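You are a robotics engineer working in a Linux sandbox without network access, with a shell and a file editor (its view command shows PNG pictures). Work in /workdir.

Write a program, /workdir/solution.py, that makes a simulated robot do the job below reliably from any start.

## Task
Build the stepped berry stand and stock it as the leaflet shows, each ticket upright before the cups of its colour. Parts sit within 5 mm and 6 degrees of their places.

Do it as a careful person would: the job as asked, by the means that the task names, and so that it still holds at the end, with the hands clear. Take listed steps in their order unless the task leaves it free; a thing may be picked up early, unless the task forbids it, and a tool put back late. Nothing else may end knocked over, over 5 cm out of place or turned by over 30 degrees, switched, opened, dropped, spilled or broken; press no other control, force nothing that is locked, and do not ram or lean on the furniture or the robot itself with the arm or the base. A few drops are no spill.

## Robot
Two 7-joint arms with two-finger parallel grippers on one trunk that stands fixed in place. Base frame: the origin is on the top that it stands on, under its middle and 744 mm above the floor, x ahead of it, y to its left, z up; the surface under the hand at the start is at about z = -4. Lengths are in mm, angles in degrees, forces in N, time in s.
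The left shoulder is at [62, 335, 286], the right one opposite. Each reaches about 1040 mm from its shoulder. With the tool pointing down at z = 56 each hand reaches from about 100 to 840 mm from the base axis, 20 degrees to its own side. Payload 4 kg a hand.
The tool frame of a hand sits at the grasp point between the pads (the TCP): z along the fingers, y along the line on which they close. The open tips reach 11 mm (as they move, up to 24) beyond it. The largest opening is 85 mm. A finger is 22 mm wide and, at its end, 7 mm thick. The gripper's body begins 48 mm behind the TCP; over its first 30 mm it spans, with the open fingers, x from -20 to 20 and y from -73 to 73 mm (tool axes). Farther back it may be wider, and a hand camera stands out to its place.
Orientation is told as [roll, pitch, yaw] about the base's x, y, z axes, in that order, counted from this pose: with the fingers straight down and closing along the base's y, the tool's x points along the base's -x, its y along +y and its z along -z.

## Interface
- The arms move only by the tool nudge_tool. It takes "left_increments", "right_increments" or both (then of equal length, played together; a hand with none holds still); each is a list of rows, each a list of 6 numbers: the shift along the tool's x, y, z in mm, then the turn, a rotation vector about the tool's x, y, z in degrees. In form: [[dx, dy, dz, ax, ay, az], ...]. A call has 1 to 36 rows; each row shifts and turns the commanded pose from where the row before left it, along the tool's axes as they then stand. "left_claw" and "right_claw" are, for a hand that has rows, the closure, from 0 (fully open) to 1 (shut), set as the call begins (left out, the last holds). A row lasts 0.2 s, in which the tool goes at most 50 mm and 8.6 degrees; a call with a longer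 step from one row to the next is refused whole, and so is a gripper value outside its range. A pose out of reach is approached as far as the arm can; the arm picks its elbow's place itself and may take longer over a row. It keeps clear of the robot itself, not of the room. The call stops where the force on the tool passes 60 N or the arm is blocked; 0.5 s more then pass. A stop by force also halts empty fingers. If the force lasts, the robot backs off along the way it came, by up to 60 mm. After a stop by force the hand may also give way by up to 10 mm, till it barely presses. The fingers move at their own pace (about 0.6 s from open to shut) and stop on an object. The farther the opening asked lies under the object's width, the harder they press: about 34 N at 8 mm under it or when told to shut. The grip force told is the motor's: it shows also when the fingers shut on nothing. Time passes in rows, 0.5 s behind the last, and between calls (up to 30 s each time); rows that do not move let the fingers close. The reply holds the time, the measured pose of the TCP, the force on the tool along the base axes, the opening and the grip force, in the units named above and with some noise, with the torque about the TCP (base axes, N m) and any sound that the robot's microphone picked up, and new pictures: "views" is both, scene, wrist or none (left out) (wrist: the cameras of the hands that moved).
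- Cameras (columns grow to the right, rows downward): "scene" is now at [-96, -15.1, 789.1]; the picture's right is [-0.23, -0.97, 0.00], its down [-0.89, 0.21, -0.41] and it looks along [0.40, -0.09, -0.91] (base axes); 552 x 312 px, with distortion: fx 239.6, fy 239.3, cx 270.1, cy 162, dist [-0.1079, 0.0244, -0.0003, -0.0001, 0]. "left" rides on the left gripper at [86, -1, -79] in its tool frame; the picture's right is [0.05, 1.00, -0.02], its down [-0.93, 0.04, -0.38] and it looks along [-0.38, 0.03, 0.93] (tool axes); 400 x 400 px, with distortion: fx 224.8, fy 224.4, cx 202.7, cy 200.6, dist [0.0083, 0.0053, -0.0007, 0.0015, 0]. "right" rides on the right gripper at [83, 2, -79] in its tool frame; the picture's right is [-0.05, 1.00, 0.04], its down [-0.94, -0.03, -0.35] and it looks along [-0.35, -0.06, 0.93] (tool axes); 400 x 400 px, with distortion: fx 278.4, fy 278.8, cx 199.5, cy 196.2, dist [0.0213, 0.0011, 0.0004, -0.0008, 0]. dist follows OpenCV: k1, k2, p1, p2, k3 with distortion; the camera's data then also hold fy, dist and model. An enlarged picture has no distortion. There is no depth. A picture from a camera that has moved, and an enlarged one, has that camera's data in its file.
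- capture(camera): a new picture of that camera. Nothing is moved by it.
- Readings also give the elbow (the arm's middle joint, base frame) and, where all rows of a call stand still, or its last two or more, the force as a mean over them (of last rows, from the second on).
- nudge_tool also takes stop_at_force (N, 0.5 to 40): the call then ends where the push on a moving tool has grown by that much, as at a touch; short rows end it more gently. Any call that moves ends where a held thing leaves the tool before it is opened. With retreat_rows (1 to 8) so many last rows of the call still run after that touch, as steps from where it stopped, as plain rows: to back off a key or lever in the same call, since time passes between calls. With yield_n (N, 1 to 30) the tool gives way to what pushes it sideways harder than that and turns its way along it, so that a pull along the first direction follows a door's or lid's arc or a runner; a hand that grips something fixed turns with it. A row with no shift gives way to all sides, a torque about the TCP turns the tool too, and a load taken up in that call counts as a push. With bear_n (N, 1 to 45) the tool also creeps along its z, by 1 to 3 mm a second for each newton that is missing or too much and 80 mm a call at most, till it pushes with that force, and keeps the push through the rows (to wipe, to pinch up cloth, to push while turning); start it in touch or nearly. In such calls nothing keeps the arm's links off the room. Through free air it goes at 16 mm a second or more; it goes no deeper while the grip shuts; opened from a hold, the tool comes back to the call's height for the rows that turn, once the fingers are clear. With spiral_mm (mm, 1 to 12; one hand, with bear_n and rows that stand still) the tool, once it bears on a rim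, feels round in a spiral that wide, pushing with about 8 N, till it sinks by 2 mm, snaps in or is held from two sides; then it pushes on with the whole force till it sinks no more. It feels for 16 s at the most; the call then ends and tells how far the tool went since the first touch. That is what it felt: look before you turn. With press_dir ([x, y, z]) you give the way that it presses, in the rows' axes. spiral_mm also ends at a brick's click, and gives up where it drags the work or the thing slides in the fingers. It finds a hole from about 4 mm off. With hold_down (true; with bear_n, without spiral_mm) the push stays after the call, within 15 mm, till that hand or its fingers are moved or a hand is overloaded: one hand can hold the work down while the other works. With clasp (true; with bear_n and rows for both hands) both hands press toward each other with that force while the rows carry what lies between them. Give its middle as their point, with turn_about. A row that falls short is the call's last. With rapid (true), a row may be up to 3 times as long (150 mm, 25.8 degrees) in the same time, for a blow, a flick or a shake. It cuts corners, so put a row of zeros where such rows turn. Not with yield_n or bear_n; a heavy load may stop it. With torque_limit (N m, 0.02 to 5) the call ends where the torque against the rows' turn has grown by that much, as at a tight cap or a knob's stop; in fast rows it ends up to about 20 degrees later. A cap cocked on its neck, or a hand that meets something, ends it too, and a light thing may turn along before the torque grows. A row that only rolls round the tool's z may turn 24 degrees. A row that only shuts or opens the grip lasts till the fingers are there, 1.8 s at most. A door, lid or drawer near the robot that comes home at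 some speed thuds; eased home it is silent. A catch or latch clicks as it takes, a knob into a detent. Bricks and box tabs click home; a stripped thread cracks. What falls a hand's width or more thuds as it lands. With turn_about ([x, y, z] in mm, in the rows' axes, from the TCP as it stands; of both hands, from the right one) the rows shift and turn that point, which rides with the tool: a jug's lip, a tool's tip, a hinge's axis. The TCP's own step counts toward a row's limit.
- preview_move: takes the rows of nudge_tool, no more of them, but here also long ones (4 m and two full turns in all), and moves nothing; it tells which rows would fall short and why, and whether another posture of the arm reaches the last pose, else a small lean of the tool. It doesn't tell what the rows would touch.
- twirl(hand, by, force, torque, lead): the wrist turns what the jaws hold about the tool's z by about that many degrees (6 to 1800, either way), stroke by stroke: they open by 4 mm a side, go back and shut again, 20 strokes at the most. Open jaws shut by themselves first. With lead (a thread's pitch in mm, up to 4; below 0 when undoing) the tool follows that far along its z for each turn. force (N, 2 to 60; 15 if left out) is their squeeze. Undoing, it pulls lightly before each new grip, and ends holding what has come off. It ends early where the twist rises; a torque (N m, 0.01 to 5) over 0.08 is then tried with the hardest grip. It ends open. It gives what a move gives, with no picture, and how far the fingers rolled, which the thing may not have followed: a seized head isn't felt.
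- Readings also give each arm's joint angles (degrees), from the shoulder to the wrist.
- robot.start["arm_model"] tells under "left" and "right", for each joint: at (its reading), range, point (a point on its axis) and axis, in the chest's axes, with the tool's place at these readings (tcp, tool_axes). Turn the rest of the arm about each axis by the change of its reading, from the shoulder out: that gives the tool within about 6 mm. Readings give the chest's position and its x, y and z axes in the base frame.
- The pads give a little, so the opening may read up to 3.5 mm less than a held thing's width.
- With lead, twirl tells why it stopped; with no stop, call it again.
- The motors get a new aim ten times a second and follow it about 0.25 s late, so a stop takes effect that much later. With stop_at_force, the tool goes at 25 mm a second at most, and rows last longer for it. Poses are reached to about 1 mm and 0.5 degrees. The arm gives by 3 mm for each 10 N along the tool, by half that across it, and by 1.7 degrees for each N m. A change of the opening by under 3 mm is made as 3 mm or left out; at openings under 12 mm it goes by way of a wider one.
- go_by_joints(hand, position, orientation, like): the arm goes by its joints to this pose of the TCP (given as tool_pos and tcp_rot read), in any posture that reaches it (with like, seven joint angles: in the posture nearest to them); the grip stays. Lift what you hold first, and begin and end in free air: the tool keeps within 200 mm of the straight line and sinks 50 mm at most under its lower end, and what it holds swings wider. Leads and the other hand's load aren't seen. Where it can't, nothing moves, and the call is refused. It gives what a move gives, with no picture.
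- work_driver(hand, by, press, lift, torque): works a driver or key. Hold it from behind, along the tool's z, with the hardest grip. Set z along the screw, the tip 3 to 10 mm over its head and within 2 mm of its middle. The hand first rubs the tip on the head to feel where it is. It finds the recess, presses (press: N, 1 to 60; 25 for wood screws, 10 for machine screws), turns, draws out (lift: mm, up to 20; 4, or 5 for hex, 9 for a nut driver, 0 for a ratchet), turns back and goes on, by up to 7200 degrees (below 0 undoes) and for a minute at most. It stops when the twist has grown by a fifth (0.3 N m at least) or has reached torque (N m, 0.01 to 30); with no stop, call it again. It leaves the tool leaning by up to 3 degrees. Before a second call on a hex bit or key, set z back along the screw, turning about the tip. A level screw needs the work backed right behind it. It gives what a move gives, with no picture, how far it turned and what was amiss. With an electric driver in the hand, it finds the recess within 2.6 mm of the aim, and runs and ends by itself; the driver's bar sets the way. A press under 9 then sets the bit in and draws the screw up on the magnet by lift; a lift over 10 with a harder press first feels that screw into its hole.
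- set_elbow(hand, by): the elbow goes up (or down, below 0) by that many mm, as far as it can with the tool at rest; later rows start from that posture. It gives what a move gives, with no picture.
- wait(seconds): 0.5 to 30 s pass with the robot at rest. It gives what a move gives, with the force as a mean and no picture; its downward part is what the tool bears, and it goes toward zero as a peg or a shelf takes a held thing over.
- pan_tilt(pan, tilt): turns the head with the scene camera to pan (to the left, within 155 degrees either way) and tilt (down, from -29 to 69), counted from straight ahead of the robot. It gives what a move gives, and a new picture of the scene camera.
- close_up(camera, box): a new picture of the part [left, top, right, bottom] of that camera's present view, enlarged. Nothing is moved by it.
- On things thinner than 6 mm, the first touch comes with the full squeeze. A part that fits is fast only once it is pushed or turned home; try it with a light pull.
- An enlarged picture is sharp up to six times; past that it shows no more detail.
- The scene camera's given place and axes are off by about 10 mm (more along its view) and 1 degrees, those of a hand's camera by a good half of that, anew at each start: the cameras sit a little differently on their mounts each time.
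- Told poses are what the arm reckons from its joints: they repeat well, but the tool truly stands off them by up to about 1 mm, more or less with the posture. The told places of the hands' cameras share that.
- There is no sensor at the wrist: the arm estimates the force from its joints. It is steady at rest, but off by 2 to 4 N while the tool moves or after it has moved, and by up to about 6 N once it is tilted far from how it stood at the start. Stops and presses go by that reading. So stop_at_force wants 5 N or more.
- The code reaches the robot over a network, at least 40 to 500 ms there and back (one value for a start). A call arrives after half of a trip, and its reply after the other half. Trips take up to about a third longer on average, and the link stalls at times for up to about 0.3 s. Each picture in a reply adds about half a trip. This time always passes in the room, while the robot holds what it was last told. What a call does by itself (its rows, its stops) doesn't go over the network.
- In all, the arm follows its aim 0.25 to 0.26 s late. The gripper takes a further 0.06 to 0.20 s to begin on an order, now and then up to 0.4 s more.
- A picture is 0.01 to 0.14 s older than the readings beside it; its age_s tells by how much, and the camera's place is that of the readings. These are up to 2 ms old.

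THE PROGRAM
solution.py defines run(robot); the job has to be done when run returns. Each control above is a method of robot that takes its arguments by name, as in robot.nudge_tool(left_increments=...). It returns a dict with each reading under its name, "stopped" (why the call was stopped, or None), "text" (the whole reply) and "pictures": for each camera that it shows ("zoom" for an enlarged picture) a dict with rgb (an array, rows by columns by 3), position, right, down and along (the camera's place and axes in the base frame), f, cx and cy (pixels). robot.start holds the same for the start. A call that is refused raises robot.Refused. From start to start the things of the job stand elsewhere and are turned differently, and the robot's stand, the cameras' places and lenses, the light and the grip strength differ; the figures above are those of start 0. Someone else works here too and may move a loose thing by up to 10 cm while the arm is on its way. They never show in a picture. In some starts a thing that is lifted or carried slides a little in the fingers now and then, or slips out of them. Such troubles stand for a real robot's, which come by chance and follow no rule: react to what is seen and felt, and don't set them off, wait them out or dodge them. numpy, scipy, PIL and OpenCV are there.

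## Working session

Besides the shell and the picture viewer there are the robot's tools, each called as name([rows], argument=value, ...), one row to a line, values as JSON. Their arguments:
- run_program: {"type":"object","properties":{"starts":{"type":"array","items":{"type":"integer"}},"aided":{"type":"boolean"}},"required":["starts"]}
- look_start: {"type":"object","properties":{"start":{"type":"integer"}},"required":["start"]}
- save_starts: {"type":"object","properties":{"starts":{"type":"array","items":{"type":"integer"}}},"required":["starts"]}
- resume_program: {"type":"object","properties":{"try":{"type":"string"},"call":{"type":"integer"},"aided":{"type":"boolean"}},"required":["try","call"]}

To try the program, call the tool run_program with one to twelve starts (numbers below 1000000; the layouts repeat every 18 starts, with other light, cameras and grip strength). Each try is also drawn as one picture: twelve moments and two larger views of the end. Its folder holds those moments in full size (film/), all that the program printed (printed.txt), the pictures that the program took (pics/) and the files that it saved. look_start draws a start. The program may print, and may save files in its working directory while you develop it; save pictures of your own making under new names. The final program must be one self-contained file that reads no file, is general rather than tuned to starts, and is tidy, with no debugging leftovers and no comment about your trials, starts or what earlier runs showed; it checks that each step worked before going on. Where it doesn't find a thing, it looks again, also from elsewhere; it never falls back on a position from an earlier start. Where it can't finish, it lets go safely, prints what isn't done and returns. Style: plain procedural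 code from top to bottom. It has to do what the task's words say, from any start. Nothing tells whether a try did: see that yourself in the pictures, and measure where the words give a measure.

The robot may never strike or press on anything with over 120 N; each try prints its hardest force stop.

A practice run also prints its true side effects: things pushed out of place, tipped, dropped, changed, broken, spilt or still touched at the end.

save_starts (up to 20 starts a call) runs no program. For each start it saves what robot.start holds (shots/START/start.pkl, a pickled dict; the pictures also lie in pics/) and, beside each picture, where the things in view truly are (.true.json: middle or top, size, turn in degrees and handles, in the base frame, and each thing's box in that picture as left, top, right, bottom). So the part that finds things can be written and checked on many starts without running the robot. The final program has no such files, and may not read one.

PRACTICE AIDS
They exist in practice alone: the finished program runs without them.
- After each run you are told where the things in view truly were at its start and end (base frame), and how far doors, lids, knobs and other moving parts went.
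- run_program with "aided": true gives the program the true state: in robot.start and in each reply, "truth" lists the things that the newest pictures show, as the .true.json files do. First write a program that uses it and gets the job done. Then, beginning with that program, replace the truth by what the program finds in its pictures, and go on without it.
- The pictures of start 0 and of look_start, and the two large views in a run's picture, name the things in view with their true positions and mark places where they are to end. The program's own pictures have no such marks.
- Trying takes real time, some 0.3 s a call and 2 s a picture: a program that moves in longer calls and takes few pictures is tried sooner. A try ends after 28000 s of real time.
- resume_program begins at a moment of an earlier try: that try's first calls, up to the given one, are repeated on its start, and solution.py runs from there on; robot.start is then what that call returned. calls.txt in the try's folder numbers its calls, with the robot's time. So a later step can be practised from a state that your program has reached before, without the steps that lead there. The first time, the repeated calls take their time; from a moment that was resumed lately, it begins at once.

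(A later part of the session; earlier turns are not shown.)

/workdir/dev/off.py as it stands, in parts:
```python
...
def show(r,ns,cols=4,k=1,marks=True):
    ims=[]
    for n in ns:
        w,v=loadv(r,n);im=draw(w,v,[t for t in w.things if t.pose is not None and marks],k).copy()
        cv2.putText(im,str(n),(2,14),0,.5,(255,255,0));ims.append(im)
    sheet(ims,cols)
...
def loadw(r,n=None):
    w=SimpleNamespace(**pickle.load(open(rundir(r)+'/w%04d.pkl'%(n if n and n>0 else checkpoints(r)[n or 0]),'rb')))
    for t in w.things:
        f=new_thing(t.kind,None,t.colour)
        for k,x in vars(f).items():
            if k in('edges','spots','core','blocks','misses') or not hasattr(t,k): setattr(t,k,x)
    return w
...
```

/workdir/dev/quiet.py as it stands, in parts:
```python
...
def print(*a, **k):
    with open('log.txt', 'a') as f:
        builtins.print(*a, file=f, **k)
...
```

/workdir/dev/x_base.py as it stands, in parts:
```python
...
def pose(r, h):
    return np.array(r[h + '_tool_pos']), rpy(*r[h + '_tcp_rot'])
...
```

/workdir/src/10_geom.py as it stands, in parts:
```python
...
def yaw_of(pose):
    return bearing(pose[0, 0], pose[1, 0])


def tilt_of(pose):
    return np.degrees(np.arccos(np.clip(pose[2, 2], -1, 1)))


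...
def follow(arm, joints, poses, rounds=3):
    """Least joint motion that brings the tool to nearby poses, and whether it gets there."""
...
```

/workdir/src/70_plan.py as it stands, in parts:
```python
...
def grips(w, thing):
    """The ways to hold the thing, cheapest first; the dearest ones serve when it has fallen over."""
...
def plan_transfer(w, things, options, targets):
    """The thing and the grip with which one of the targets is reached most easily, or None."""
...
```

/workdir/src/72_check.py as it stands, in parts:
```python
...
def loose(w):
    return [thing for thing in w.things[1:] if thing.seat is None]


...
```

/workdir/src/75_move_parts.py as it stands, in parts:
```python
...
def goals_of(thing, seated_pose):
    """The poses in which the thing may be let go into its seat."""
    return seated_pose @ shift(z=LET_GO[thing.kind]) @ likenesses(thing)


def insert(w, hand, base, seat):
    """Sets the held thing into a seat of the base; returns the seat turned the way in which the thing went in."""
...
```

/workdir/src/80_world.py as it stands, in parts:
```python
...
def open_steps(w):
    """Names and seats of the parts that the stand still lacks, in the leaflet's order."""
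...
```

```bash
cd /workdir; cat src/50_find.py src/60_survey.py
```

```text
# ---------------------------------------------------------------- finding things

def grid(low, high, step, level):
    return np.stack(np.meshgrid(np.arange(low[0], high[0], step), np.arange(low[1], high[1], step), level), -1).reshape(-1, 3)


def open_to(w, view, points):
    """Which points are in the picture and not behind the robot."""
    return in_picture(view, project(lens_of(w, view), points)) & ~hidden(points, eye_of(w, view), view.robot, 0)


def table_colour(w, view):
    """The commonest nearly neutral colour at the table's level."""
    points = grid([0, -500], [700, 500], 8, w.table)
    colours = sample(cv2.blur(view.image, (5, 5)), project(lens_of(w, view), points[open_to(w, view, points)]))
    logs = np.log(np.vstack([colours, np.full(3, np.median(view.image))]) + 4)
    cast = np.zeros(2)
    for share in (60, 50, 40):
        away = length(np.diff(logs) - cast)
        common = np.median(logs[away <= np.percentile(away, share)], 0)
        cast = np.diff(common)
    return np.exp(common) - 4


def balanced(w, view):
    """Sets the camera's white balance from this view."""
    table = table_colour(w, view)
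    w.balance[view.camera] = w.balance[view.camera] * table.mean() / table
    view.image = (view.image * table.mean() / table).astype(np.float32)
    return view


def pixels_per_mm(w, view):
    return view.focal / max(1.2 * eye_of(w, view)[2], 150)


def paint_map(w, view, paint):
    """1 where the view shows the paint, with lettering and small gaps filled in, and 0 elsewhere."""
    if paint not in view.maps:
        soft = cv2.GaussianBlur(view.image, (0, 0), 1.0)
        red, green, blue = cv2.split(np.log(soft + 4))
        hue, saturation = bearing(red - green, green - blue), np.hypot(red - green, green - blue)
        if paint == "white":
            mask = (saturation < 0.16) & (soft.mean(-1) > 1.15 * table_colour(w, view).mean())
        else:
            middle, leeway, least = PAINTS[paint]
            mask = (np.abs(wrap(hue - middle)) < leeway) & (saturation > least)
        size = 2 * round(4 * pixels_per_mm(w, view)) + 1
        view.maps[paint] = cv2.morphologyEx(cv2.medianBlur(mask.astype(np.uint8), 3), cv2.MORPH_CLOSE,
                                            cv2.getStructuringElement(cv2.MORPH_ELLIPSE, (size, size))).astype(np.float32)
    return view.maps[paint]


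def outline_scores(matrix, eye, image, edges, places, reach):
    """For each place, how well the image steps up across the edges when they are shifted there."""
    which, edge_of = np.nonzero(((eye - places) @ edges[:, 6:9].T > (edges[:, :3] * edges[:, 6:9]).sum(1))
                                & ((eye - places) @ edges[:, 9:12].T <= (edges[:, :3] * edges[:, 9:12]).sum(1)))
    pixels, inward = edge_pixels(matrix, np.c_[places[which] + edges[edge_of, :3], edges[edge_of, 3:6]])
    inside, outside = sample(image, pixels + reach * inward), sample(image, pixels - reach * inward)
    rise = ((inside - outside) * edges[edge_of, 12:]).sum(1) / ((inside + outside).mean(1) / 2 + 15)
    return np.bincount(which, np.tanh(np.maximum(rise, 0) / 0.15), len(places)) / (np.bincount(which, None, len(places)) + 1)


def search(w, view, thing, places, turns, step, count, least):
    """The poses, made of a place and a turn, in which the thing's outline matches the view best.

    At least that share of its spots has to show its paint; with none asked for, the thing is near its known pose.
    """
    matrix, eye = lens_of(w, view), eye_of(w, view)
    reach = 0.5 * step * pixels_per_mm(w, view) + 0.5
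    soft, paint = (cv2.GaussianBlur(image, (0, 0), 0.6 * reach) for image in (view.image, paint_map(w, view, thing.paint)))
    edges = w.random.permutation(thing.edges[thing.edges[:, 2] >= thing.sunk])[:2000 if thing.kind == "cup" else 300]
    if least:
        middle = middle_of(w, thing, turns[0])[2] * Z
        places = places[sample(cv2.dilate(paint, np.ones((15, 15))), project(matrix, places + middle)) > 0.5]
        places = places[open_to(w, view, places + middle)]
    else:
        edges = visible_edges(w, view, thing, thing.pose)
    found = []
    for turned in turns:
        spots, near = apply(sized(turned, w.scale), thing.spots), places
        for some, needed in ((spots[::len(spots) // 3], 0.6 * least), (spots, least)):
            score = sample(paint, project(matrix, near[:, None] + some)).mean(1) * bool(least)
            near, score = near[score >= needed], score[score >= needed]
        for i in range(0, len(near), 1000):
            score[i:i + 1000] += outline_scores(matrix, eye, soft, moved_edges(edges, turned, w.scale), near[i:i + 1000], reach)
        found += [(score[i], shift(*near[i]) @ turned) for i in np.argsort(-score)[:40 * count - 39]]
    best = []
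    for _, pose in sorted(found, key=lambda pair: -pair[0]):
        if all(length(pose[:3, 3] - other[:3, 3]) > 2.5 * step for other in best):
            best.append(pose)
            if len(best) == count:
                break
    return best


def refine(w, views, thing, pose, spread, reaches, axes=np.eye(4)):
    """The thing's pose fitted to the views, and the share of its outline that they show.

    The spread holds the leeway along and about the given axes.
    """
    support = 0.0
    for stage in (reaches[:-1], reaches[-2:]):
        sights = [(view, edges) for view in views if len(edges := visible_edges(w, view, thing, pose)) > 11]
        if not sights:
            return pose, 0.0
        middle = shift(*middle_of(w, thing, pose)) @ axes
        before = np.array([lens_of(w, view) @ middle for view, _ in sights])
        after = sized(inverse(middle) @ pose, w.scale)
        values, _, shares = fit(sights, lambda v: before @ twist(v) @ after, spread, stage)
        pose = middle @ twist(values) @ inverse(middle) @ pose
        support = np.average(shares, weights=[len(edges) for _, edges in sights])
    return pose, support


def painted(w, view, thing, pose):
    """Share of the thing's spots that show its paint."""
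    spots = apply(sized(pose, w.scale), thing.spots)
    spots = spots[open_to(w, view, spots)]
    return (sample(paint_map(w, view, thing.paint), project(lens_of(w, view), spots)).sum() + 0.7) / (len(spots) + 1)


def settle(w, views, thing, start, spread, axes=np.eye(4)):
    reach = int(np.clip(max(spread[:2]) * views[0].focal / length(eye_of(w, views[0]) - start[:3, 3]), 4, 12))
    return refine(w, views, thing, start, spread, [reach, reach] + [reach, 7, 5] * (spread is ANYHOW) + [3, 2, 2], axes)


def best_match(w, views, thing, starts, spread):
    """The best of the fits from several starting poses, and the trust that its outline and paint deserve."""
    fits = [settle(w, views, thing, start, spread) for start in starts]
    fits = [(pose, support * min(1.0, painted(w, views[0], thing, pose) / 0.65) - 0.08 * (tilt_of(pose) > 110)) for pose, support in fits]
    return max(fits, key=lambda pair: pair[1], default=(None, 0.0))


def locate(w, view, thing, spread, axes=np.eye(4)):
    """Pose and support of a thing that stands within a few spreads of where it is expected."""
    middle = shift(*middle_of(w, thing, thing.pose)) @ axes
    axis = np.argmax(spread[3:])
    angles = np.linspace(-3, 3, 6 * int(np.ceil(spread[3 + axis] / 4)) + 1) * spread[3 + axis]
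    turns = middle @ turn(np.eye(3)[axis], angles) @ inverse(middle) @ thing.pose
    steps = [np.arange(-round(1.5 * reach), round(1.5 * reach) + 1) * 2.5 * (reach > 1) for reach in spread[:3]]
    places = np.unique(np.stack(np.meshgrid(*steps), -1).reshape(-1, 3), axis=0) @ axes[:3, :3].T
    expected = refine(w, [view], thing, thing.pose, spread, [4, 3, 2, 2], axes)
    starts = [thing.pose] + search(w, view, thing, places, turns, 2.5, 3, 0.0)
    best = max((settle(w, [view], thing, start, spread, axes) for start in starts), key=lambda pair: pair[1])
    return best if best[1] > expected[1] + 0.06 else expected


def find_and_size(w, view, thing, low, high, turns):
    """Pose and scale of a large thing whose size is known only roughly."""
    places = grid(low, high, 10, w.table + np.arange(-90, 91, 36))
    pose, trust = best_match(w, [view], thing, search(w, view, thing, places, turns, 13, 4, 0.7), [13, 13, 30, 0.2, 0.2, 5])
    if trust < 0.6:
        raise Trouble(f"the {thing.name} was not found")
    eye = eye_of(w, view)
    factor = (eye[2] - w.table) / (eye[2] - pose[2, 3])
    return shift(*(factor - 1) * (pose[:3, 3] - eye)) @ pose, factor * w.scale


def table_edge(w, view, frame, outward, across, sense):
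    """How far along the frame's x the table ends: where the brightness steps up (sense 1) or down (-1) along a line."""
    points = apply(frame, np.stack(np.meshgrid(outward, across, 0), -1).reshape(-1, 3))
    level = np.log(sample(view.image, project(lens_of(w, view), points)).mean(1) + 8)
    clear = open_to(w, view, points) & ~hidden(points + 9 * Z, eye_of(w, view), surroundings(w), 6) & (level > 2.2)
    level, clear = level.reshape(len(across), -1), clear.reshape(len(across), -1)
    clear = clear[:, 6:] & clear[:, :-6]
    steps = np.tanh(sense * (level[:, 6:] - level[:, :-6]) / 0.25) * clear
    return outward[3 + np.argmax(steps.sum(0) / (clear.sum(0) + 0.3 * len(across)))]


def find_room(w, view):
    """Finds the leaflet, the walls behind it and on the right, and the next table on the left."""
    plain = varied(w, scale=1.0, room={})
    leaflet = new_thing("leaflet")
    pose, size = find_and_size(plain, view, leaflet, [380, -450], [800, 450], turn(Z, np.arange(-118, -61, 2)) @ turn(X, LEAFLET.slope))
    frame = shift(*pose[:3, 3]) @ turn(Z, yaw_of(pose) + 90)
    plain.room["leaflet"] = moved(leaflet.blocks, pose, size)
    back = table_edge(plain, view, frame, np.arange(110, 400, 3), np.arange(-500, 600, 10), 1)
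    right = table_edge(plain, view, frame @ turn(Z, -90), np.arange(240, 900, 3), np.arange(-500, back, 8), 1)
    left = table_edge(plain, view, frame @ turn(Z, 90), np.arange(240, 1100, 3), np.arange(-back, 500, 8), -1)
    w.room.update(leaflet=swollen(plain.room["leaflet"], 6), walls=moved(
        [block([back - 15, -1500, 0], [back + 300, 1500, 1500]), block([-1500, -right - 300, 0], [back, 15 - right, 1500]),
         block([-900, left + 50, 0], [back, left + 900, 230])], frame))
    w.leaflet = sized(pose, size)
    w.top = SimpleNamespace(frame=frame, low=[-700, 10 - right], high=[back, left])


def free_places(w, view, step, around):
    """Points of the table that the view shows; around is a point and a radius, or None."""
    places = apply(w.top.frame, grid(w.top.low, w.top.high, step, 0)) * [1, 1, 0] + w.table * Z
    if around:
        places = places[length(places[:, :2] - around[0][:2]) < around[1]]
    places = places[in_picture(view, project(lens_of(w, view), places))]
    return places[~hidden(places, eye_of(w, view), w.room["leaflet"], -6)]


def search_steps(thing):
    """How finely a thing is sought, in place and in angle."""
    return {"plinth": (10, 4), "side": (7, 6), "tread": (7, 4), "ticket": (4, 9), "cup": (3, 15)}[thing.kind]


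def find_upright(w, view, thing, around=None):
    """Looks for a loose thing that stands as it was laid out."""
    step, angle = search_steps(thing)
    places = free_places(w, view, step, around) + RACK.floor * Z * bool(thing.sunk)
    places = places[clearance(places[:, None] + 8 * Z, 0.0, part_blocks(w, [thing])) > 14]
    turns = turn(Z, np.arange(0, 360 / len(likenesses(thing)), angle))
    starts = search(w, view, thing, places, turns, step, 4, 0.6 if thing.colour else 0.7)
    pose, trust = best_match(w, [view], thing, starts, [step, step, 0.5, 0.1, 0.1, 5])
    print(" ", thing.name, round(trust, 2), end="")  # DEV
    if trust > FOUND[thing.kind]:
        thing.pose = pose
        if thing.sunk:
            rack = block([-112, -22, -4], [112, 22, 16]) if thing.kind == "side" else swollen(new_thing("slot").blocks, 1)
            thing.rack, w.room[id(thing)] = pose, moved(rack, pose, w.scale)
    return trust > FOUND[thing.kind]


def unexplained(w, view, paint):
    """The view with the paint of the known parts faded."""
    mask = paint_map(w, view, paint).copy()
    for thing in w.things[1:]:
        if thing.pose is not None and thing.paint == paint:
            pixels = project(lens_of(w, view) @ sized(thing.pose, w.scale), thing.edges[:, :3])
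            if np.abs(pixels).max() < 9999:
                cv2.fillConvexPoly(mask, cv2.convexHull(pixels.astype(np.int32)), 0.4)
    return varied(view, maps={paint: mask})


def fallen_poses(w, view, thing, around, tilts, levels):
    """For each tilt and each height above the table, the poses in which the thing matches the view best."""
    step, angle = search_steps(thing)
    places, yaws = free_places(w, view, step, around), turn(Z, np.arange(0, 360, angle))
    return [pose for tilt in tilts for level in levels
            for pose in search(w, view, thing, places + level * Z, yaws @ resting(w, thing, turn(X, tilt)), step, 2, 0.55)]


def match_fallen(w, views, thing, around):
    """Pose and trust of a thing that may lie anyhow; the bare table is the likeliest place."""
    views = [unexplained(w, views[0], thing.paint)] + views[1:]
    starts = fallen_poses(w, views[0], thing, around, LYING[thing.kind], [0])
    level = best_match(w, views, thing, starts, ON_TABLE)
    if level[1] > 0.9:
        return level
    starts += fallen_poses(w, views[0], thing, around, LYING[thing.kind], [22, 50, 80, 110])
    starts += fallen_poses(w, views[0], thing, around, LEANING[thing.kind], [0, 30, 70])
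    free = best_match(w, views, thing, starts, ANYHOW)
    if free[1] <= level[1] + 0.06:
        return level
    if level[0] is not None and np.abs(heights(w, thing, free[0]) - heights(w, thing, level[0])).max() < 5:
        return level[0], free[1]
    return free


def lettering_up(w, view, ticket, pose):
    """The ticket's pose with its top where the name is, which is printed wider than the price."""
    poses = pose, pose @ shift(z=TICKET.height * w.scale) @ turn(Y, 180)
    points = np.array([[sign * x, 0, z] for sign in (-1, 1) for x in range(15, 24) for z in range(28, 33)])
    return max(poses, key=lambda way: sample(view.image, project(lens_of(w, view) @ sized(way, w.scale), points)).min(1).mean())


def find_missing(w, view):
    given_up = set()
    for thing in w.things:
        if thing.pose is None and thing.name not in given_up and not find_upright(w, view, thing):
            given_up.add(thing.name)
    return sorted(given_up)


# ---------------------------------------------------------------- getting to know the table

def look_at(w, hand, point, distance, spin=None, lean=0.0):
    """A view of the point from a hand's camera, with the tool turned about as wished."""
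    spins, leans = (values.ravel() for values in np.meshgrid(np.arange(-180, 180, 15), np.arange(-40, 41, 10)))
    tools = turn(Z, spins) @ turn(Y, leans) @ DOWN
    tools[:, :3, 3] = point - tools[:, :3, :3] @ apply(w.mount[hand], distance * Z)
    visit(w, hand, tools, ((leans - lean) / 15) ** 2 + (0 if spin is None else (wrap(spins - spin) / 30) ** 2))
    return snap(w, hand)


def close_views(w, point, distance, stances):
    """Views of the point from the nearer hand, for each spin (from the arm's direction) and lean that it can take up."""
    hand, views = HANDS[bool(point[1] < 0)], []
    facing = bearing(*(point - w.arms[hand].shoulder)[:2]) + 180
    for spin, lean in stances:
        try:
            travel(w, other_hand(hand), PARKED)
            views.append(look_at(w, hand, point, distance, None if spin is None else facing + spin, lean))
        except Trouble as trouble:
            print(f"One view is left out: {trouble}.")
            back_off(w, hand)
    return views


def plinth_views(w, hand):
    """Views of the plinth from several sides and at several slants."""
    middle = w.plinth.pose[:3, 3]
    facing = bearing(*(middle - w.arms[hand].shoulder)[:2]) + 180
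    views = []
    for spin, lean, distance, aside in ((-90, -15, 390, 0), (-45, 20, 330, 0), (0, 0, 460, 110), (0, 0, 290, 0), (0, 0, 400, -110),
                                        (45, 20, 400, 0), (90, -15, 340, 0)):
        try:
            views.append(look_at(w, hand, middle + apply(turn(Z, facing), aside * Y), distance, facing + spin, lean))
        except Trouble as trouble:
            print(f"One view of the plinth is left out: {trouble}.")
            back_off(w, hand)
    if len(views) < 3:
        raise Trouble(f"the {hand} camera could not be calibrated")
    table = np.median([table_colour(w, view) for view in views], 0)
    w.balance[hand] = w.balance[hand] * table.mean() / table
    return views


def calibrate(w, views):
    """Fits the cameras' mountings together with the plinth's place, height and size."""
    spread = np.r_[np.tile([6, 6, 6, 0.6, 0.6, 0.6, 0.3], 2), 10, 10, 15, 1, 1, 1, 0.3, 15, 15, 8, 1.5, 0.04]
    pose, scale, total = w.plinth.pose, w.scale, np.zeros(len(spread))

    def placed(v):
        return pose @ twist([*v[21:24], 0, 0, v[24]])

    def matrices(v):
        return [lens(view, v[7 * CAMERAS.index(view.camera):]) @ sized(placed(v), scale * (1 + v[25])) for view in views]

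    for reaches in ([30, 24, 18, 12, 8, 5], [5, 3, 2, 2, 2]):
        sights = [(view, visible_edges(w, view, w.plinth, w.plinth.pose)) for view in views]
        total, doubt, shares = fit(sights, matrices, spread, reaches, total)
        w.correction = dict(zip(CAMERAS, total[:21].reshape(3, 7)))
        w.plinth.pose, w.scale = placed(total), scale * (1 + total[25])
    w.table = w.plinth.pose[2, 3]
    print("calibrated", w.correction, doubt, shares, w.plinth.pose[:3, 3], yaw_of(w.plinth.pose), w.scale * 288)  # DEV
    if shares.min() < 0.5 or shares.mean() < 0.75:
        raise Trouble("the views of the plinth do not agree")


def patrol(w, view, near):
    """Points from which to look the table over: first those near the given one and hidden in the scene view."""
    points = apply(w.top.frame, grid(np.add(w.top.low, [100, 120]), w.top.high, 240, 0))
    points = points[~hidden(points, eye_of(w, view), w.room["leaflet"], 0)]
    shown = [open_to(w, view, point + circle(0, 0, 0, 80)).mean() for point in points]
    return points[np.argsort(shown + length(points - near) / 400)]


def find_parts(w, view):
    """Finds the parts in a scene view, and with the hands' cameras where that fails."""
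    missing = find_missing(w, view)
    kin = [thing.pose[:3, 3] for thing in w.things if thing.pose is not None and thing.kind in " ".join(missing)]
    for point in patrol(w, view, np.mean(kin or [np.zeros(3)], 0)):
        for close in close_views(w, point, 460, [(None, 0)] if missing else []):
            missing = find_missing(w, close)
            print("looked", point, missing)  # DEV


def read_leaflet(w):
    """The colours of the three columns, left to right, from the leaflet's last panel."""
    panel = grid([LEAFLET.width * 0.16, 0], [LEAFLET.width * 0.5, LEAFLET.height * 0.32], 1, 0)
    points = apply(w.leaflet, panel)
    for attempt in range(3):
        view, = close_views(w, points.mean(0), 300 + 60 * attempt, [(None, 0)][:attempt]) or [snap_at(w, "scene", points)]
        shown = ~hidden(points, eye_of(w, view), part_blocks(w, ()), 4)
        pixels, across = project(lens_of(w, view), points), (panel[:, 0] - panel[0, 0]).round().astype(int)
        counts = {colour: ndimage.uniform_filter1d(np.bincount(across, sample(paint_map(w, view, colour), pixels) * shown), 11)
                  for colour in COLOURS}
        order = sorted(counts, key=lambda colour: counts[colour].argmax())
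        pitches = np.diff([counts[colour].argmax() for colour in order])
        print("leaflet", order, pitches, [c.max() for c in counts.values()])  # DEV
        if min(count.max() for count in counts.values()) > 12 and pitches.min() > 0.6 * pitches.max():
            return order
    raise Trouble("the leaflet could not be read")


def begin_afresh(w):
    """Nothing is known but that the robot stands on the table; the hands keep high above it."""
    w.correction, w.table, w.scale = dict.fromkeys(CAMERAS, np.zeros(7)), -4.0, 1.0
    w.room = {"unseen": block([-400, -1500, 0], [1500, 1500, 130])}
    w.plinth = new_thing("plinth")
    w.things = [w.plinth] + [new_thing(kind) for kind in 3 * ["tread"] + 2 * ["side"]]
    w.things += [new_thing(kind, colour=colour) for kind in 3 * ["cup"] + ["ticket"] for colour in COLOURS]


def survey(w):
    """Measures the room and the cameras, finds the parts and reads the leaflet; tells whether that worked."""
    for pan, tilt in ((0, 58), (-14, 54), (14, 54), (0, 48), (0, 64)):
        begin_afresh(w)
        try:
            clear_hands(w)
            turn_head(w, pan, tilt)
            views = [balanced(w, panorama(w))]
            w.plinth.pose, w.scale = find_and_size(w, views[0], w.plinth, [100, -480], [620, 480], turn(Z, np.arange(0, 360, 4)))
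            find_room(w, views[0])
            for hand in HANDS:
                w.strength = max(w.strength, nudge(w, hand, np.zeros((12, 6)), 0)[hand + "_grip_force"])
                print("strength", w.reading[hand + "_grip_force"])  # DEV
                set_fingers(w, hand, 85)
                views += plinth_views(w, hand)
                travel(w, hand, PARKED)
            calibrate(w, views)
            find_room(w, views[0])
            find_parts(w, views[0])
            w.columns = read_leaflet(w)
            del w.room["unseen"]
            return True
        except Trouble as trouble:
            print(f"Looking again: {trouble}.")
    return False
```

```bash
cd /workdir; tail -45 runs/030_start15/log.txt | cut -c1-170; cat dev/build.sh dev/quiet.py dev/x_res.py dev/x2.py dev/g.sh; cat dev/off.py
```

```text
  stand [-0.77 -0.26 -0.03  0.09] 0.72
  board 0.84 0.87  held [ 0.03 -0.41 -0.   -0.07  0.   -0.05] 4.4 57.1
  stand [ 0.35 -0.26 -0.04  0.18] 0.7
   [1097] nudge_tool stopped: stopped in row 6 (left hand): the force on the tool changed by as much as was asked; the c
  board 0.83 1.0 SLID  held [-12.37  -0.59   9.86  -0.03   7.83   0.02] 4.4 56.7
  in [-0.64 -0.78  4.56 -0.05  7.78 -0.01]
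  board 0.57 0.63 SLID  held [-0.07 -0.14 -0.57 -0.06 -0.81  0.01] 4.4 56.6
  MEASURE [13.31  0.02 -7.69  0.04 -6.99  0.05] 0.99 [13.24  0.51 -7.89  0.15 -6.95  0.13]
  board 0.71 0.8 SLID  held [-2.01 -0.45  7.3  -0.13 -7.71 -0.12] 4.4 57.2
  board 0.59 0.53  held [ 0.01  0.05  0.    0.    0.   -0.06] 4.4 57.4
  MEASURE [ 1.28  0.06 -7.9  -0.    7.84  0.02] 0.82 [ 1.21  0.78 -8.19  0.05  7.88  0.03]
  board 0.58 0.7 SLID  held [-2.58 -0.7   8.23 -0.01 -3.99 -0.1 ] 4.4 57.5
  board 0.55 0.52  held [ 0.02 -0.05  0.   -0.04  0.   -0.06] 4.4 57.2
  MEASURE [ 1.95  0.05 -8.42 -0.    3.91  0.01] 0.8 [ 2.03  0.64 -8.7  -0.01  3.92  0.  ]
  board 0.89 0.96  held [ 0.   -0.02 -0.01 -0.12  0.   -0.06] 4.4 57.1
  watch [-0.    0.66 -0.08] 0.76 429
  stand [-0.55  0.05 -0.01 -0.07] 0.7
  board 0.96 0.98  held [ 0.    0.24  0.    0.02  0.   -0.03] 4.4 56.9
  stand [ 0.77  0.38 -0.07 -0.22] 0.76
   [1133] nudge_tool stopped: stopped in row 5 (left hand): the force on the tool changed by as much as was asked; the c
  board 0.91 0.96  held [-0.   -0.42 -0.    0.02 -0.    0.01] 4.4 57.0
  in [ 0.05  0.7  14.27  0.34  0.03 -0.09]
  board 0.93 0.98  held [-0.    0.23 -0.   -0.03  0.   -0.01] 4.4 57.2
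  stand [ 0.11  0.08 -0.05  0.02] 0.74
  board 1.0 1.0  held [-0.   -0.1   0.01  0.12  0.    0.04] 4.4 56.9
  in [-1.38 -1.29  3.22 -0.24 -0.07  0.37]
  stand [-0.22  0.17 -0.05  0.39] 0.8
  seat green ticket [ 0.21 -0.35 -0.4  -0.28  0.3   0.1 ] 1.0 42
== call 1145 clock 1595.0 cpu 27
  stand [ 0.03  1.41  0.11 -0.4 ] 0.77
  stand [-0.43 -1.24  0.15  0.2 ] 0.8
  stand [-0.08 -0.41  0.08  0.09] 0.76
  seat red cup [ 0.42 -0.8  -0.51  0.14 -0.38 -0.  ] 0.72 205
  seat green cup [-0.26  0.6  -0.24 -0.12  0.12  0.01] 0.72 217
  seat blue cup [ 0.7  -0.07 -0.06  0.12  0.27  0.04] 0.78 223
  seat red cup [ 0.55 -0.66 -0.23 -0.27 -0.07  0.01] 0.71 219
  seat green cup [-0.84 -0.68 -0.35 -0.36  0.51  0.  ] 0.71 203
  seat blue cup [ 1.32  1.19 -0.26  0.39  0.24  0.02] 0.85 236
  seat red cup [-0.16  0.24 -0.45 -0.16  0.5  -0.  ] 0.78 241
  seat green cup [-1.3  -0.87 -0.73  1.36  0.4  -0.01] 0.69 246
  seat blue cup [ 0.02  1.18 -0.63  0.76 -0.32 -0.13] 0.89 226
  seat red ticket [ 0.57 -0.1   0.07  0.03 -0.04 -0.37] 0.92 97
  seat green ticket [ 0.33 -0.21  0.45  0.01 -0.   -0.22] 0.91 128
  seat blue ticket [-0.7   0.01 -0.33  0.1   0.88 -1.22] 1.0 130
DONE True
#!/bin/bash
cd /workdir
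cat src/*.py "$@" > solution.py
python3 -m py_compile solution.py
import builtins, pickle, time
_W = []
def print(*a, **k):
    with open('log.txt', 'a') as f:
        builtins.print(*a, file=f, **k)
np.set_printoptions(precision=2, suppress=True, linewidth=200)
_snap, _call, _N, _C = snap, call, [0], [0]
TRUTH = {}
def call(w, control, **a):
    _C[0] += 1
    r = _call(w, control, **a)
    if r.get('truth'): TRUTH['last'] = r['truth']
    if r.get('stopped'): print('   [%d] %s stopped: %s' % (_C[0], control, r['stopped'][:90]))
    if control != 'close_up' and ('sound' in r['text'] or 'hear' in r['text']): print('   [%d] SOUND' % _C[0], [l for l in r['text'].split('\n') if 'sound' in l or 'hear' in l])
    return r
def state(w):
    d = {k: v for k, v in vars(w).items() if k != 'robot'}
    d['reading'] = {k: v for k, v in w.reading.items() if k != 'pictures'}
    return d
def snap(w, camera, box=None):
    v = _snap(w, camera, box)
    d = state(w)
    d['things'] = [SimpleNamespace(**{k: x for k, x in vars(t).items() if k not in ('edges', 'spots', 'core', 'blocks')}) for t in w.things]
    d['held'] = {h: next((i for i, t in enumerate(w.things) if t is w.held[h]), None) for h in HANDS}
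    d.pop('plinth'); d.pop('steps', None)
    pickle.dump(({**vars(v), 'image': cv2.imencode('.png', np.clip(v.image, 0, 255).astype(np.uint8))[1]}, d), open('v%04d.pkl' % _C[0], 'wb'))
    return v
def checkpoint(w):
    pickle.dump(state(w), open('w%04d.pkl' % _C[0], 'wb'))
    print('== call', _C[0], 'clock', w.reading['clock'], 'cpu', round(time.process_time()))
def d6(a, b):
    e = inverse(a) @ b
    return np.r_[e[:3, 3], rotation_vector(e)]

_glide = glide
def glide(w, hand, goal, *a, **k):
    j0, t0 = joints_of(w, hand), tool_of(w, hand)
    try:
        return _glide(w, hand, goal, *a, **k)
    except Trouble:
        print('   GLIDE', _C[0], 'wanted', d6(t0, goal), 'miss', d6(goal, tool_of(w, hand)), j0, joints_of(w, hand), w.reading['text'].split('\n')[0][:200])
        raise

def lost(w, hand):
    snap(w, 'scene')
    print('LOST', [(t['name'], t['centre'], t['tilt']) for t in call(w, 'capture', camera='scene').get('truth', []) if t['tilt']])
def resumed(robot, run, n):
    w = SimpleNamespace(**pickle.load(open('/workdir/runs/%s/w%04d.pkl' % (run, n), 'rb')))
    w.robot = robot
    if not hasattr(w, 'cameras'):
        st = pickle.load(open('/workdir/shots/%s/start.pkl' % run.split('start')[1], 'rb'))
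        w.cameras = {c: {**p, "rgb": None, "size": np.array(p["rgb"].shape[1::-1])} for c, p in st["pictures"].items()}
    _C[0] = n
    call(w, 'wait', seconds=0.5)
    return w
NAMES = {'red': 'cranberry', 'blue': 'blueberry', 'green': 'gooseberry', None: ''}
def truly(w, thing, camera='scene', near=None):
    near = thing.pose[:3, 3] if near is None else near
    snap_at(w, camera, near + np.vstack([circle(0, 0, z, 25) for z in (0, 40)]))
    tr = [t for t in TRUTH['last'] if t['name'].endswith(thing.kind) and t['name'].startswith(NAMES[thing.colour])]
    near = thing.pose[:3, 3] if near is None else near
    return min(tr, key=lambda t: length(np.array(t['centre'][:2]) - near[:2]), default=None)
def brief(t): return t and (t['centre'], t['yaw'], t['tilt'])
def run(robot):
    w = resumed(robot, '023_start15', 902)
    clear_hands(w)
    print('DONE', build(w))
#!/bin/bash
cd /workdir
grep -E "TROUBLE|LOST|SOUND|GLIDE|REFUSED|MEASURE|SEEK|EXAMINE|^The |^Not done|^On |^Looking|^One view|DROP" runs/$1*/log.txt /dev/null | sed 's/runs.[0-9]*_start//; s/.log.txt//; s/array//g; s/  */ /g' | cut -c1-${2:-170}
import sys,pickle;sys.path.insert(0,'/workdir')
import solution as S
from solution import *
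np.set_printoptions(precision=2,suppress=True,linewidth=200)
def world(st):
    return SimpleNamespace(reading=st,arms={h:read_arm(st,h) for h in HANDS},correction={c:np.zeros(7) for c in HANDS+('scene',)},scale=1.0,things=[])
def mkview(w,p):
    P=shift(*p['position']);P[:3,:3]=Rotation.from_matrix(np.array([p['right'],p['down'],p['along']]).T).as_matrix()
    w.reading=p['read']
    return SimpleNamespace(camera=p['cam'],pose=P,focal=p['f'],middle=np.array([p['cx'],p['cy']]),image=p['rgb'].astype(np.float32),robot=np.vstack([arm_blocks(w,h) for h in HANDS]+[mast_blocks()]))
def draw(w,v,things,k=2):
    im=cv2.resize(np.clip(v.image,0,255).astype(np.uint8),None,fx=k,fy=k,interpolation=cv2.INTER_CUBIC)
    for t in things:
        e=visible_edges(w,v,t,t.pose)
        for u in project(lens_of(w,v)@sized(t.pose,w.scale),e[:,:3]):
            cv2.circle(im,tuple(int(round(x)) for x in ((u+.5)*k-.5)*8),7,(0,255,255),-1,cv2.LINE_AA,3)
    return im
def sheet(ims,cols,out='/workdir/pics/a.png'):
    h=max(i.shape[0] for i in ims);wd=max(i.shape[1] for i in ims)
    W=np.zeros((h*((len(ims)+cols-1)//cols),wd*cols,3),np.uint8)
    for i,im in enumerate(ims): W[i//cols*h:i//cols*h+im.shape[0],i%cols*wd:i%cols*wd+im.shape[1]]=im
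    cv2.imwrite(out,W[...,::-1])
COL={'cran':'red','blue':'blue','goos':'green'}
def from_truth(t):
    k=t['name'].split()[-1]
    return new_thing(k,shift(*t['centre'][:2],t['foot_top_z'][0])@turn(Z,t['yaw']),COL.get(t['name'][:4]))
def flat(x): return twist([x[0],x[1],x[2],0,0,x[3]])
import glob,os,time
def rundir(r): return sorted(glob.glob(f'/workdir/runs/{r}*'))[-1]
def calls(r): return sorted(int(os.path.basename(f)[1:5]) for f in glob.glob(rundir(r)+'/v*.pkl'))
_shape={}
def loadv(r,n):
    v,d=pickle.load(open(rundir(r)+'/v%04d.pkl'%n,'rb'))
    v=SimpleNamespace(**v);v.image=cv2.imdecode(v.image,1).astype(np.float32);w=SimpleNamespace(**d)
    for t in w.things:
        if t.name not in _shape: _shape[t.name]=new_thing(t.kind,None,t.colour)
        for k in('edges','spots','core','blocks'): setattr(t,k,getattr(_shape[t.name],k))
    w.plinth=w.things[0];w.held={h:None if i is None else w.things[i] for h,i in w.held.items()}
    for h in HANDS:
        if w.held[h]: w.held[h].pose=tool_of(w,h)@w.hold[h]
    return w,v
def show(r,ns,cols=4,k=1,marks=True):
    ims=[]
    for n in ns:
        w,v=loadv(r,n);im=draw(w,v,[t for t in w.things if t.pose is not None and marks],k).copy()
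        cv2.putText(im,str(n),(2,14),0,.5,(255,255,0));ims.append(im)
    sheet(ims,cols)
import builtins; print = S.print = builtins.print
def checkpoints(r): return sorted(int(os.path.basename(f)[1:5]) for f in glob.glob(rundir(r)+'/w*.pkl'))
def loadw(r,n=None):
    w=SimpleNamespace(**pickle.load(open(rundir(r)+'/w%04d.pkl'%(n if n and n>0 else checkpoints(r)[n or 0]),'rb')))
    for t in w.things:
        f=new_thing(t.kind,None,t.colour)
        for k,x in vars(f).items():
            if k in('edges','spots','core','blocks','misses') or not hasattr(t,k): setattr(t,k,x)
    return w
def chainplan(w,t,goals):
    t0=time.time();out=[];G=grips(w,t)
    for i in range(4):
        d=plan_transfer(w,[t],G,goals);p=d or plan_relay(w,t,G,goals)
        if not p: out.append('FAIL');break
        out.append('%s w%d %d>%d %s'%(p.hand[0],p.grip.width,round(180-tilt_of(p.tool)),round(180-tilt_of(p.target@p.grip.pose)),'seat' if d else 'slot' if any(gap(p.target,s)[0]<1 for s in free_slots(w,t)) else 't%d'%round(tilt_of(p.target))))
        if d: break
        t.pose=p.target
    return ' | '.join(out),round(time.time()-t0)
```

```bash
cd /workdir; dev/build.sh dev/quiet.py; cat > /tmp/t.py <<'E'
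import sys;sys.path.insert(0,'/workdir/dev')
from off import *
w=loadw('023_start15',873)
print(w.arms['right'].limits)
t=[t for t in loose(w) if t.kind=='ticket'][0];print(t.name,t.pose[:3,3],yaw_of(t.pose))
name,seat=open_steps(w)[0];goals=goals_of(t,w.plinth.pose@seat)
for cap in (136,139,141,143,145):
    S.joint_room=lambda arm,j:np.minimum(np.minimum(j-arm.limits[:,0],arm.limits[:,1]-j).min(-1),np.minimum(j[...,3]-14,cap-j[...,3]))
    p=plan_transfer(w,[t],grips(w,t),goals)
    print(cap,p and (p.hand,p.cost,p.joints,180-tilt_of(p.tool), follow(w.arms[p.hand],p.joints,p.tool[None],8)[0]))
show('030_start15',[1098,1104,1109,1113,1114,1118,1127,1130],4)
E
python3 /tmp/t.py; grep -h "GLIDE\|REFUSED" runs/*/log.txt runs/*/printed.txt | cut -c1-300 | head -20
```

```text
[[-175.  175.]
 [-126.  126.]
 [-175.  175.]
 [   2.  145.]
 [-175.  175.]
 [-117.  117.]
 [-175.  175.]]
green ticket [ 475.52 -583.16   -1.94] 89.79977399994071
136 None
139 None
141 ('right', np.float64(9.219229586020157), array([  -8.51,   29.06,   -0.01,  107.39,   34.45,   45.36, -106.63]), np.float64(23.999809869630127), array([[ -10.14,   40.22,    5.43,  109.98,   41.56,   30.62, -112.35]]))
143 ('right', np.float64(8.353598452615623), array([  -8.51,   29.06,   -0.01,  107.39,   34.45,   45.36, -106.63]), np.float64(23.999809869630127), array([[ -10.14,   40.22,    5.43,  109.98,   41.56,   30.62, -112.35]]))
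145 ('right', np.float64(7.570155298779178), array([  -8.51,   29.06,   -0.01,  107.39,   34.45,   45.36, -106.63]), np.float64(23.999809869630127), array([[ -10.14,   40.22,    5.43,  109.98,   41.56,   30.62, -112.35]]))
   GLIDE 37 wanted [ -0.81  -1.92 -90.94  -1.3    0.4   -0.4 ] miss [-1.51 -1.77  9.06 -1.1   0.3  -0.3 ] [ 18.3  39.5 -37.3 134.2  63.9  27.  -43.6] [ -0.5  30.9 -58.  129.5  40.2  40.2 -20.6] clock: 70.6
   GLIDE 161 wanted [ 0.65 -0.25 99.52 -0.    0.1  -0.  ] miss [  2.43  -2.67 -12.32   0.     0.2   -0.2 ] [-106.2   24.6  -70.3  133.4   34.8   43.4    4.8] [-82.7  34.  -43.2 140.5  60.8  25.8 -19.2] clock: 288.2
   GLIDE 3 wanted [ -0.1   -0.22 100.04  -0.1   -0.1   -0.2 ] miss [ -0.37   1.36 -43.54   0.1    0.3   -0.2 ] [  13.6    7.7    0.8  141.4    0.    31.  -113.5] [ -24.3   29.1  -49.3  144.9   56.2   26.5 -175.8] clock: 18.2
   GLIDE 99 wanted [-4.18 -3.75  8.56 -0.8   1.   -0.21] miss [ 4.32  3.88 -8.53  0.8  -1.    0.21] [-49.5  65.3 -85.7 145.   77.2  67.6 -53. ] [-49.5  65.3 -85.7 145.   77.2  67.6 -53. ] clock: 134.7
   GLIDE 61 wanted [-0.45 -0.29 25.02  0.1  -0.3   0.1 ] miss [-0.3  -0.11 13.58  0.1  -0.2  -0.1 ] [-52.2  42.4   0.6  91.5  -0.5  45.7   1.1] [-52.3  46.4   0.6  92.2  -0.8  41.6   1.4] clock: 103.1
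   GLIDE 39 wanted [  -1.25    2.58   -0.47    0.04    0.13 -149.8 ] miss [  0.97   5.87  -6.02  -0.06   1.   127.3 ] [-87.   53.7 -63.5 120.2  65.2  52.5 165.3] [-91.7  80.7 -93.7 120.2  80.7  89.  175.1] clock: 86.5
   GLIDE 38 wanted [  -2.34    1.61    0.47    0.06    0.59 -167.7 ] miss [ -6.21   2.4   -3.56  -0.1   -1.42 160.49] [-45.6  33.8 -31.4 132.7  45.9  24.1  20.7] [-45.8  33.7 -33.1 132.7  47.7  24.8  25.2] clock: 84.2
   GLIDE 74 wanted [  -0.99    0.68    1.27   -0.39    0.11 -149.8 ] miss [ -1.21   0.14   0.54  -0.09   0.07 106.4 ] [  4.1  40.5 -56.3 143.7  73.6  34.  160.9] [   7.2  102.3 -119.8  143.9   72.5  117.4  175.5] clock: 170.1
   GLIDE 110 wanted [  -0.81    0.4    -0.54   -0.17   -0.1  -149.9 ] miss [ -0.59   0.55   0.64   0.17   0.05 125.1 ] [  2.8  55.  -55.  102.8  56.   54.1 167. ] [  -1.9   96.5 -107.8  102.8   92.8  108.6  175.4] clock: 244.6
   GLIDE 450 wanted [ -3.18   0.4  -10.52   0.06  -3.41  -0.06] miss [ 2.58 -1.07  5.19 -0.    0.01 -0.03] [ 25.8  30.6 -30.3 124.5  31.4  56.3   2.7] [ 28.2  32.1 -29.8 122.   30.9  60.7   2. ] clock: 699.2
   GLIDE 881 wanted [  48.25   82.01 -121.29  -14.87   12.67    1.72] miss [-56.69 -82.67  65.28  11.48  -9.22  -1.57] [ 71.2  82.7  -1.7  14.9   1.1 101.9 -52.4] [ 71.7  86.1   0.5   2.3  -0.6 106.4 -52.3] clock: 1234.4
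   GLIDE 1017 wanted [ -6.95  81.08 -45.6  -14.19  -1.16  -0.36] miss [  2.2  -19.93   5.38   2.4    0.4   -0.11] [ 70.   75.2  -7.   19.9   6.4  99.3 -96. ] [ 71.   80.6  -3.    2.1   3.2  99.8 -95.2] clock: 1378.3
   GLIDE 1004 wanted [-1.84 -0.79 -7.91  0.02 -0.03 -0.33] miss [ 0.32 -0.87  3.22  0.08  0.03 -0.16] [64.6 49.4 -1.6 91.  19.7 42.6 68.7] [64.4 48.7 -1.9 91.3 19.8 43.  69.2] clock: 1393.2
```

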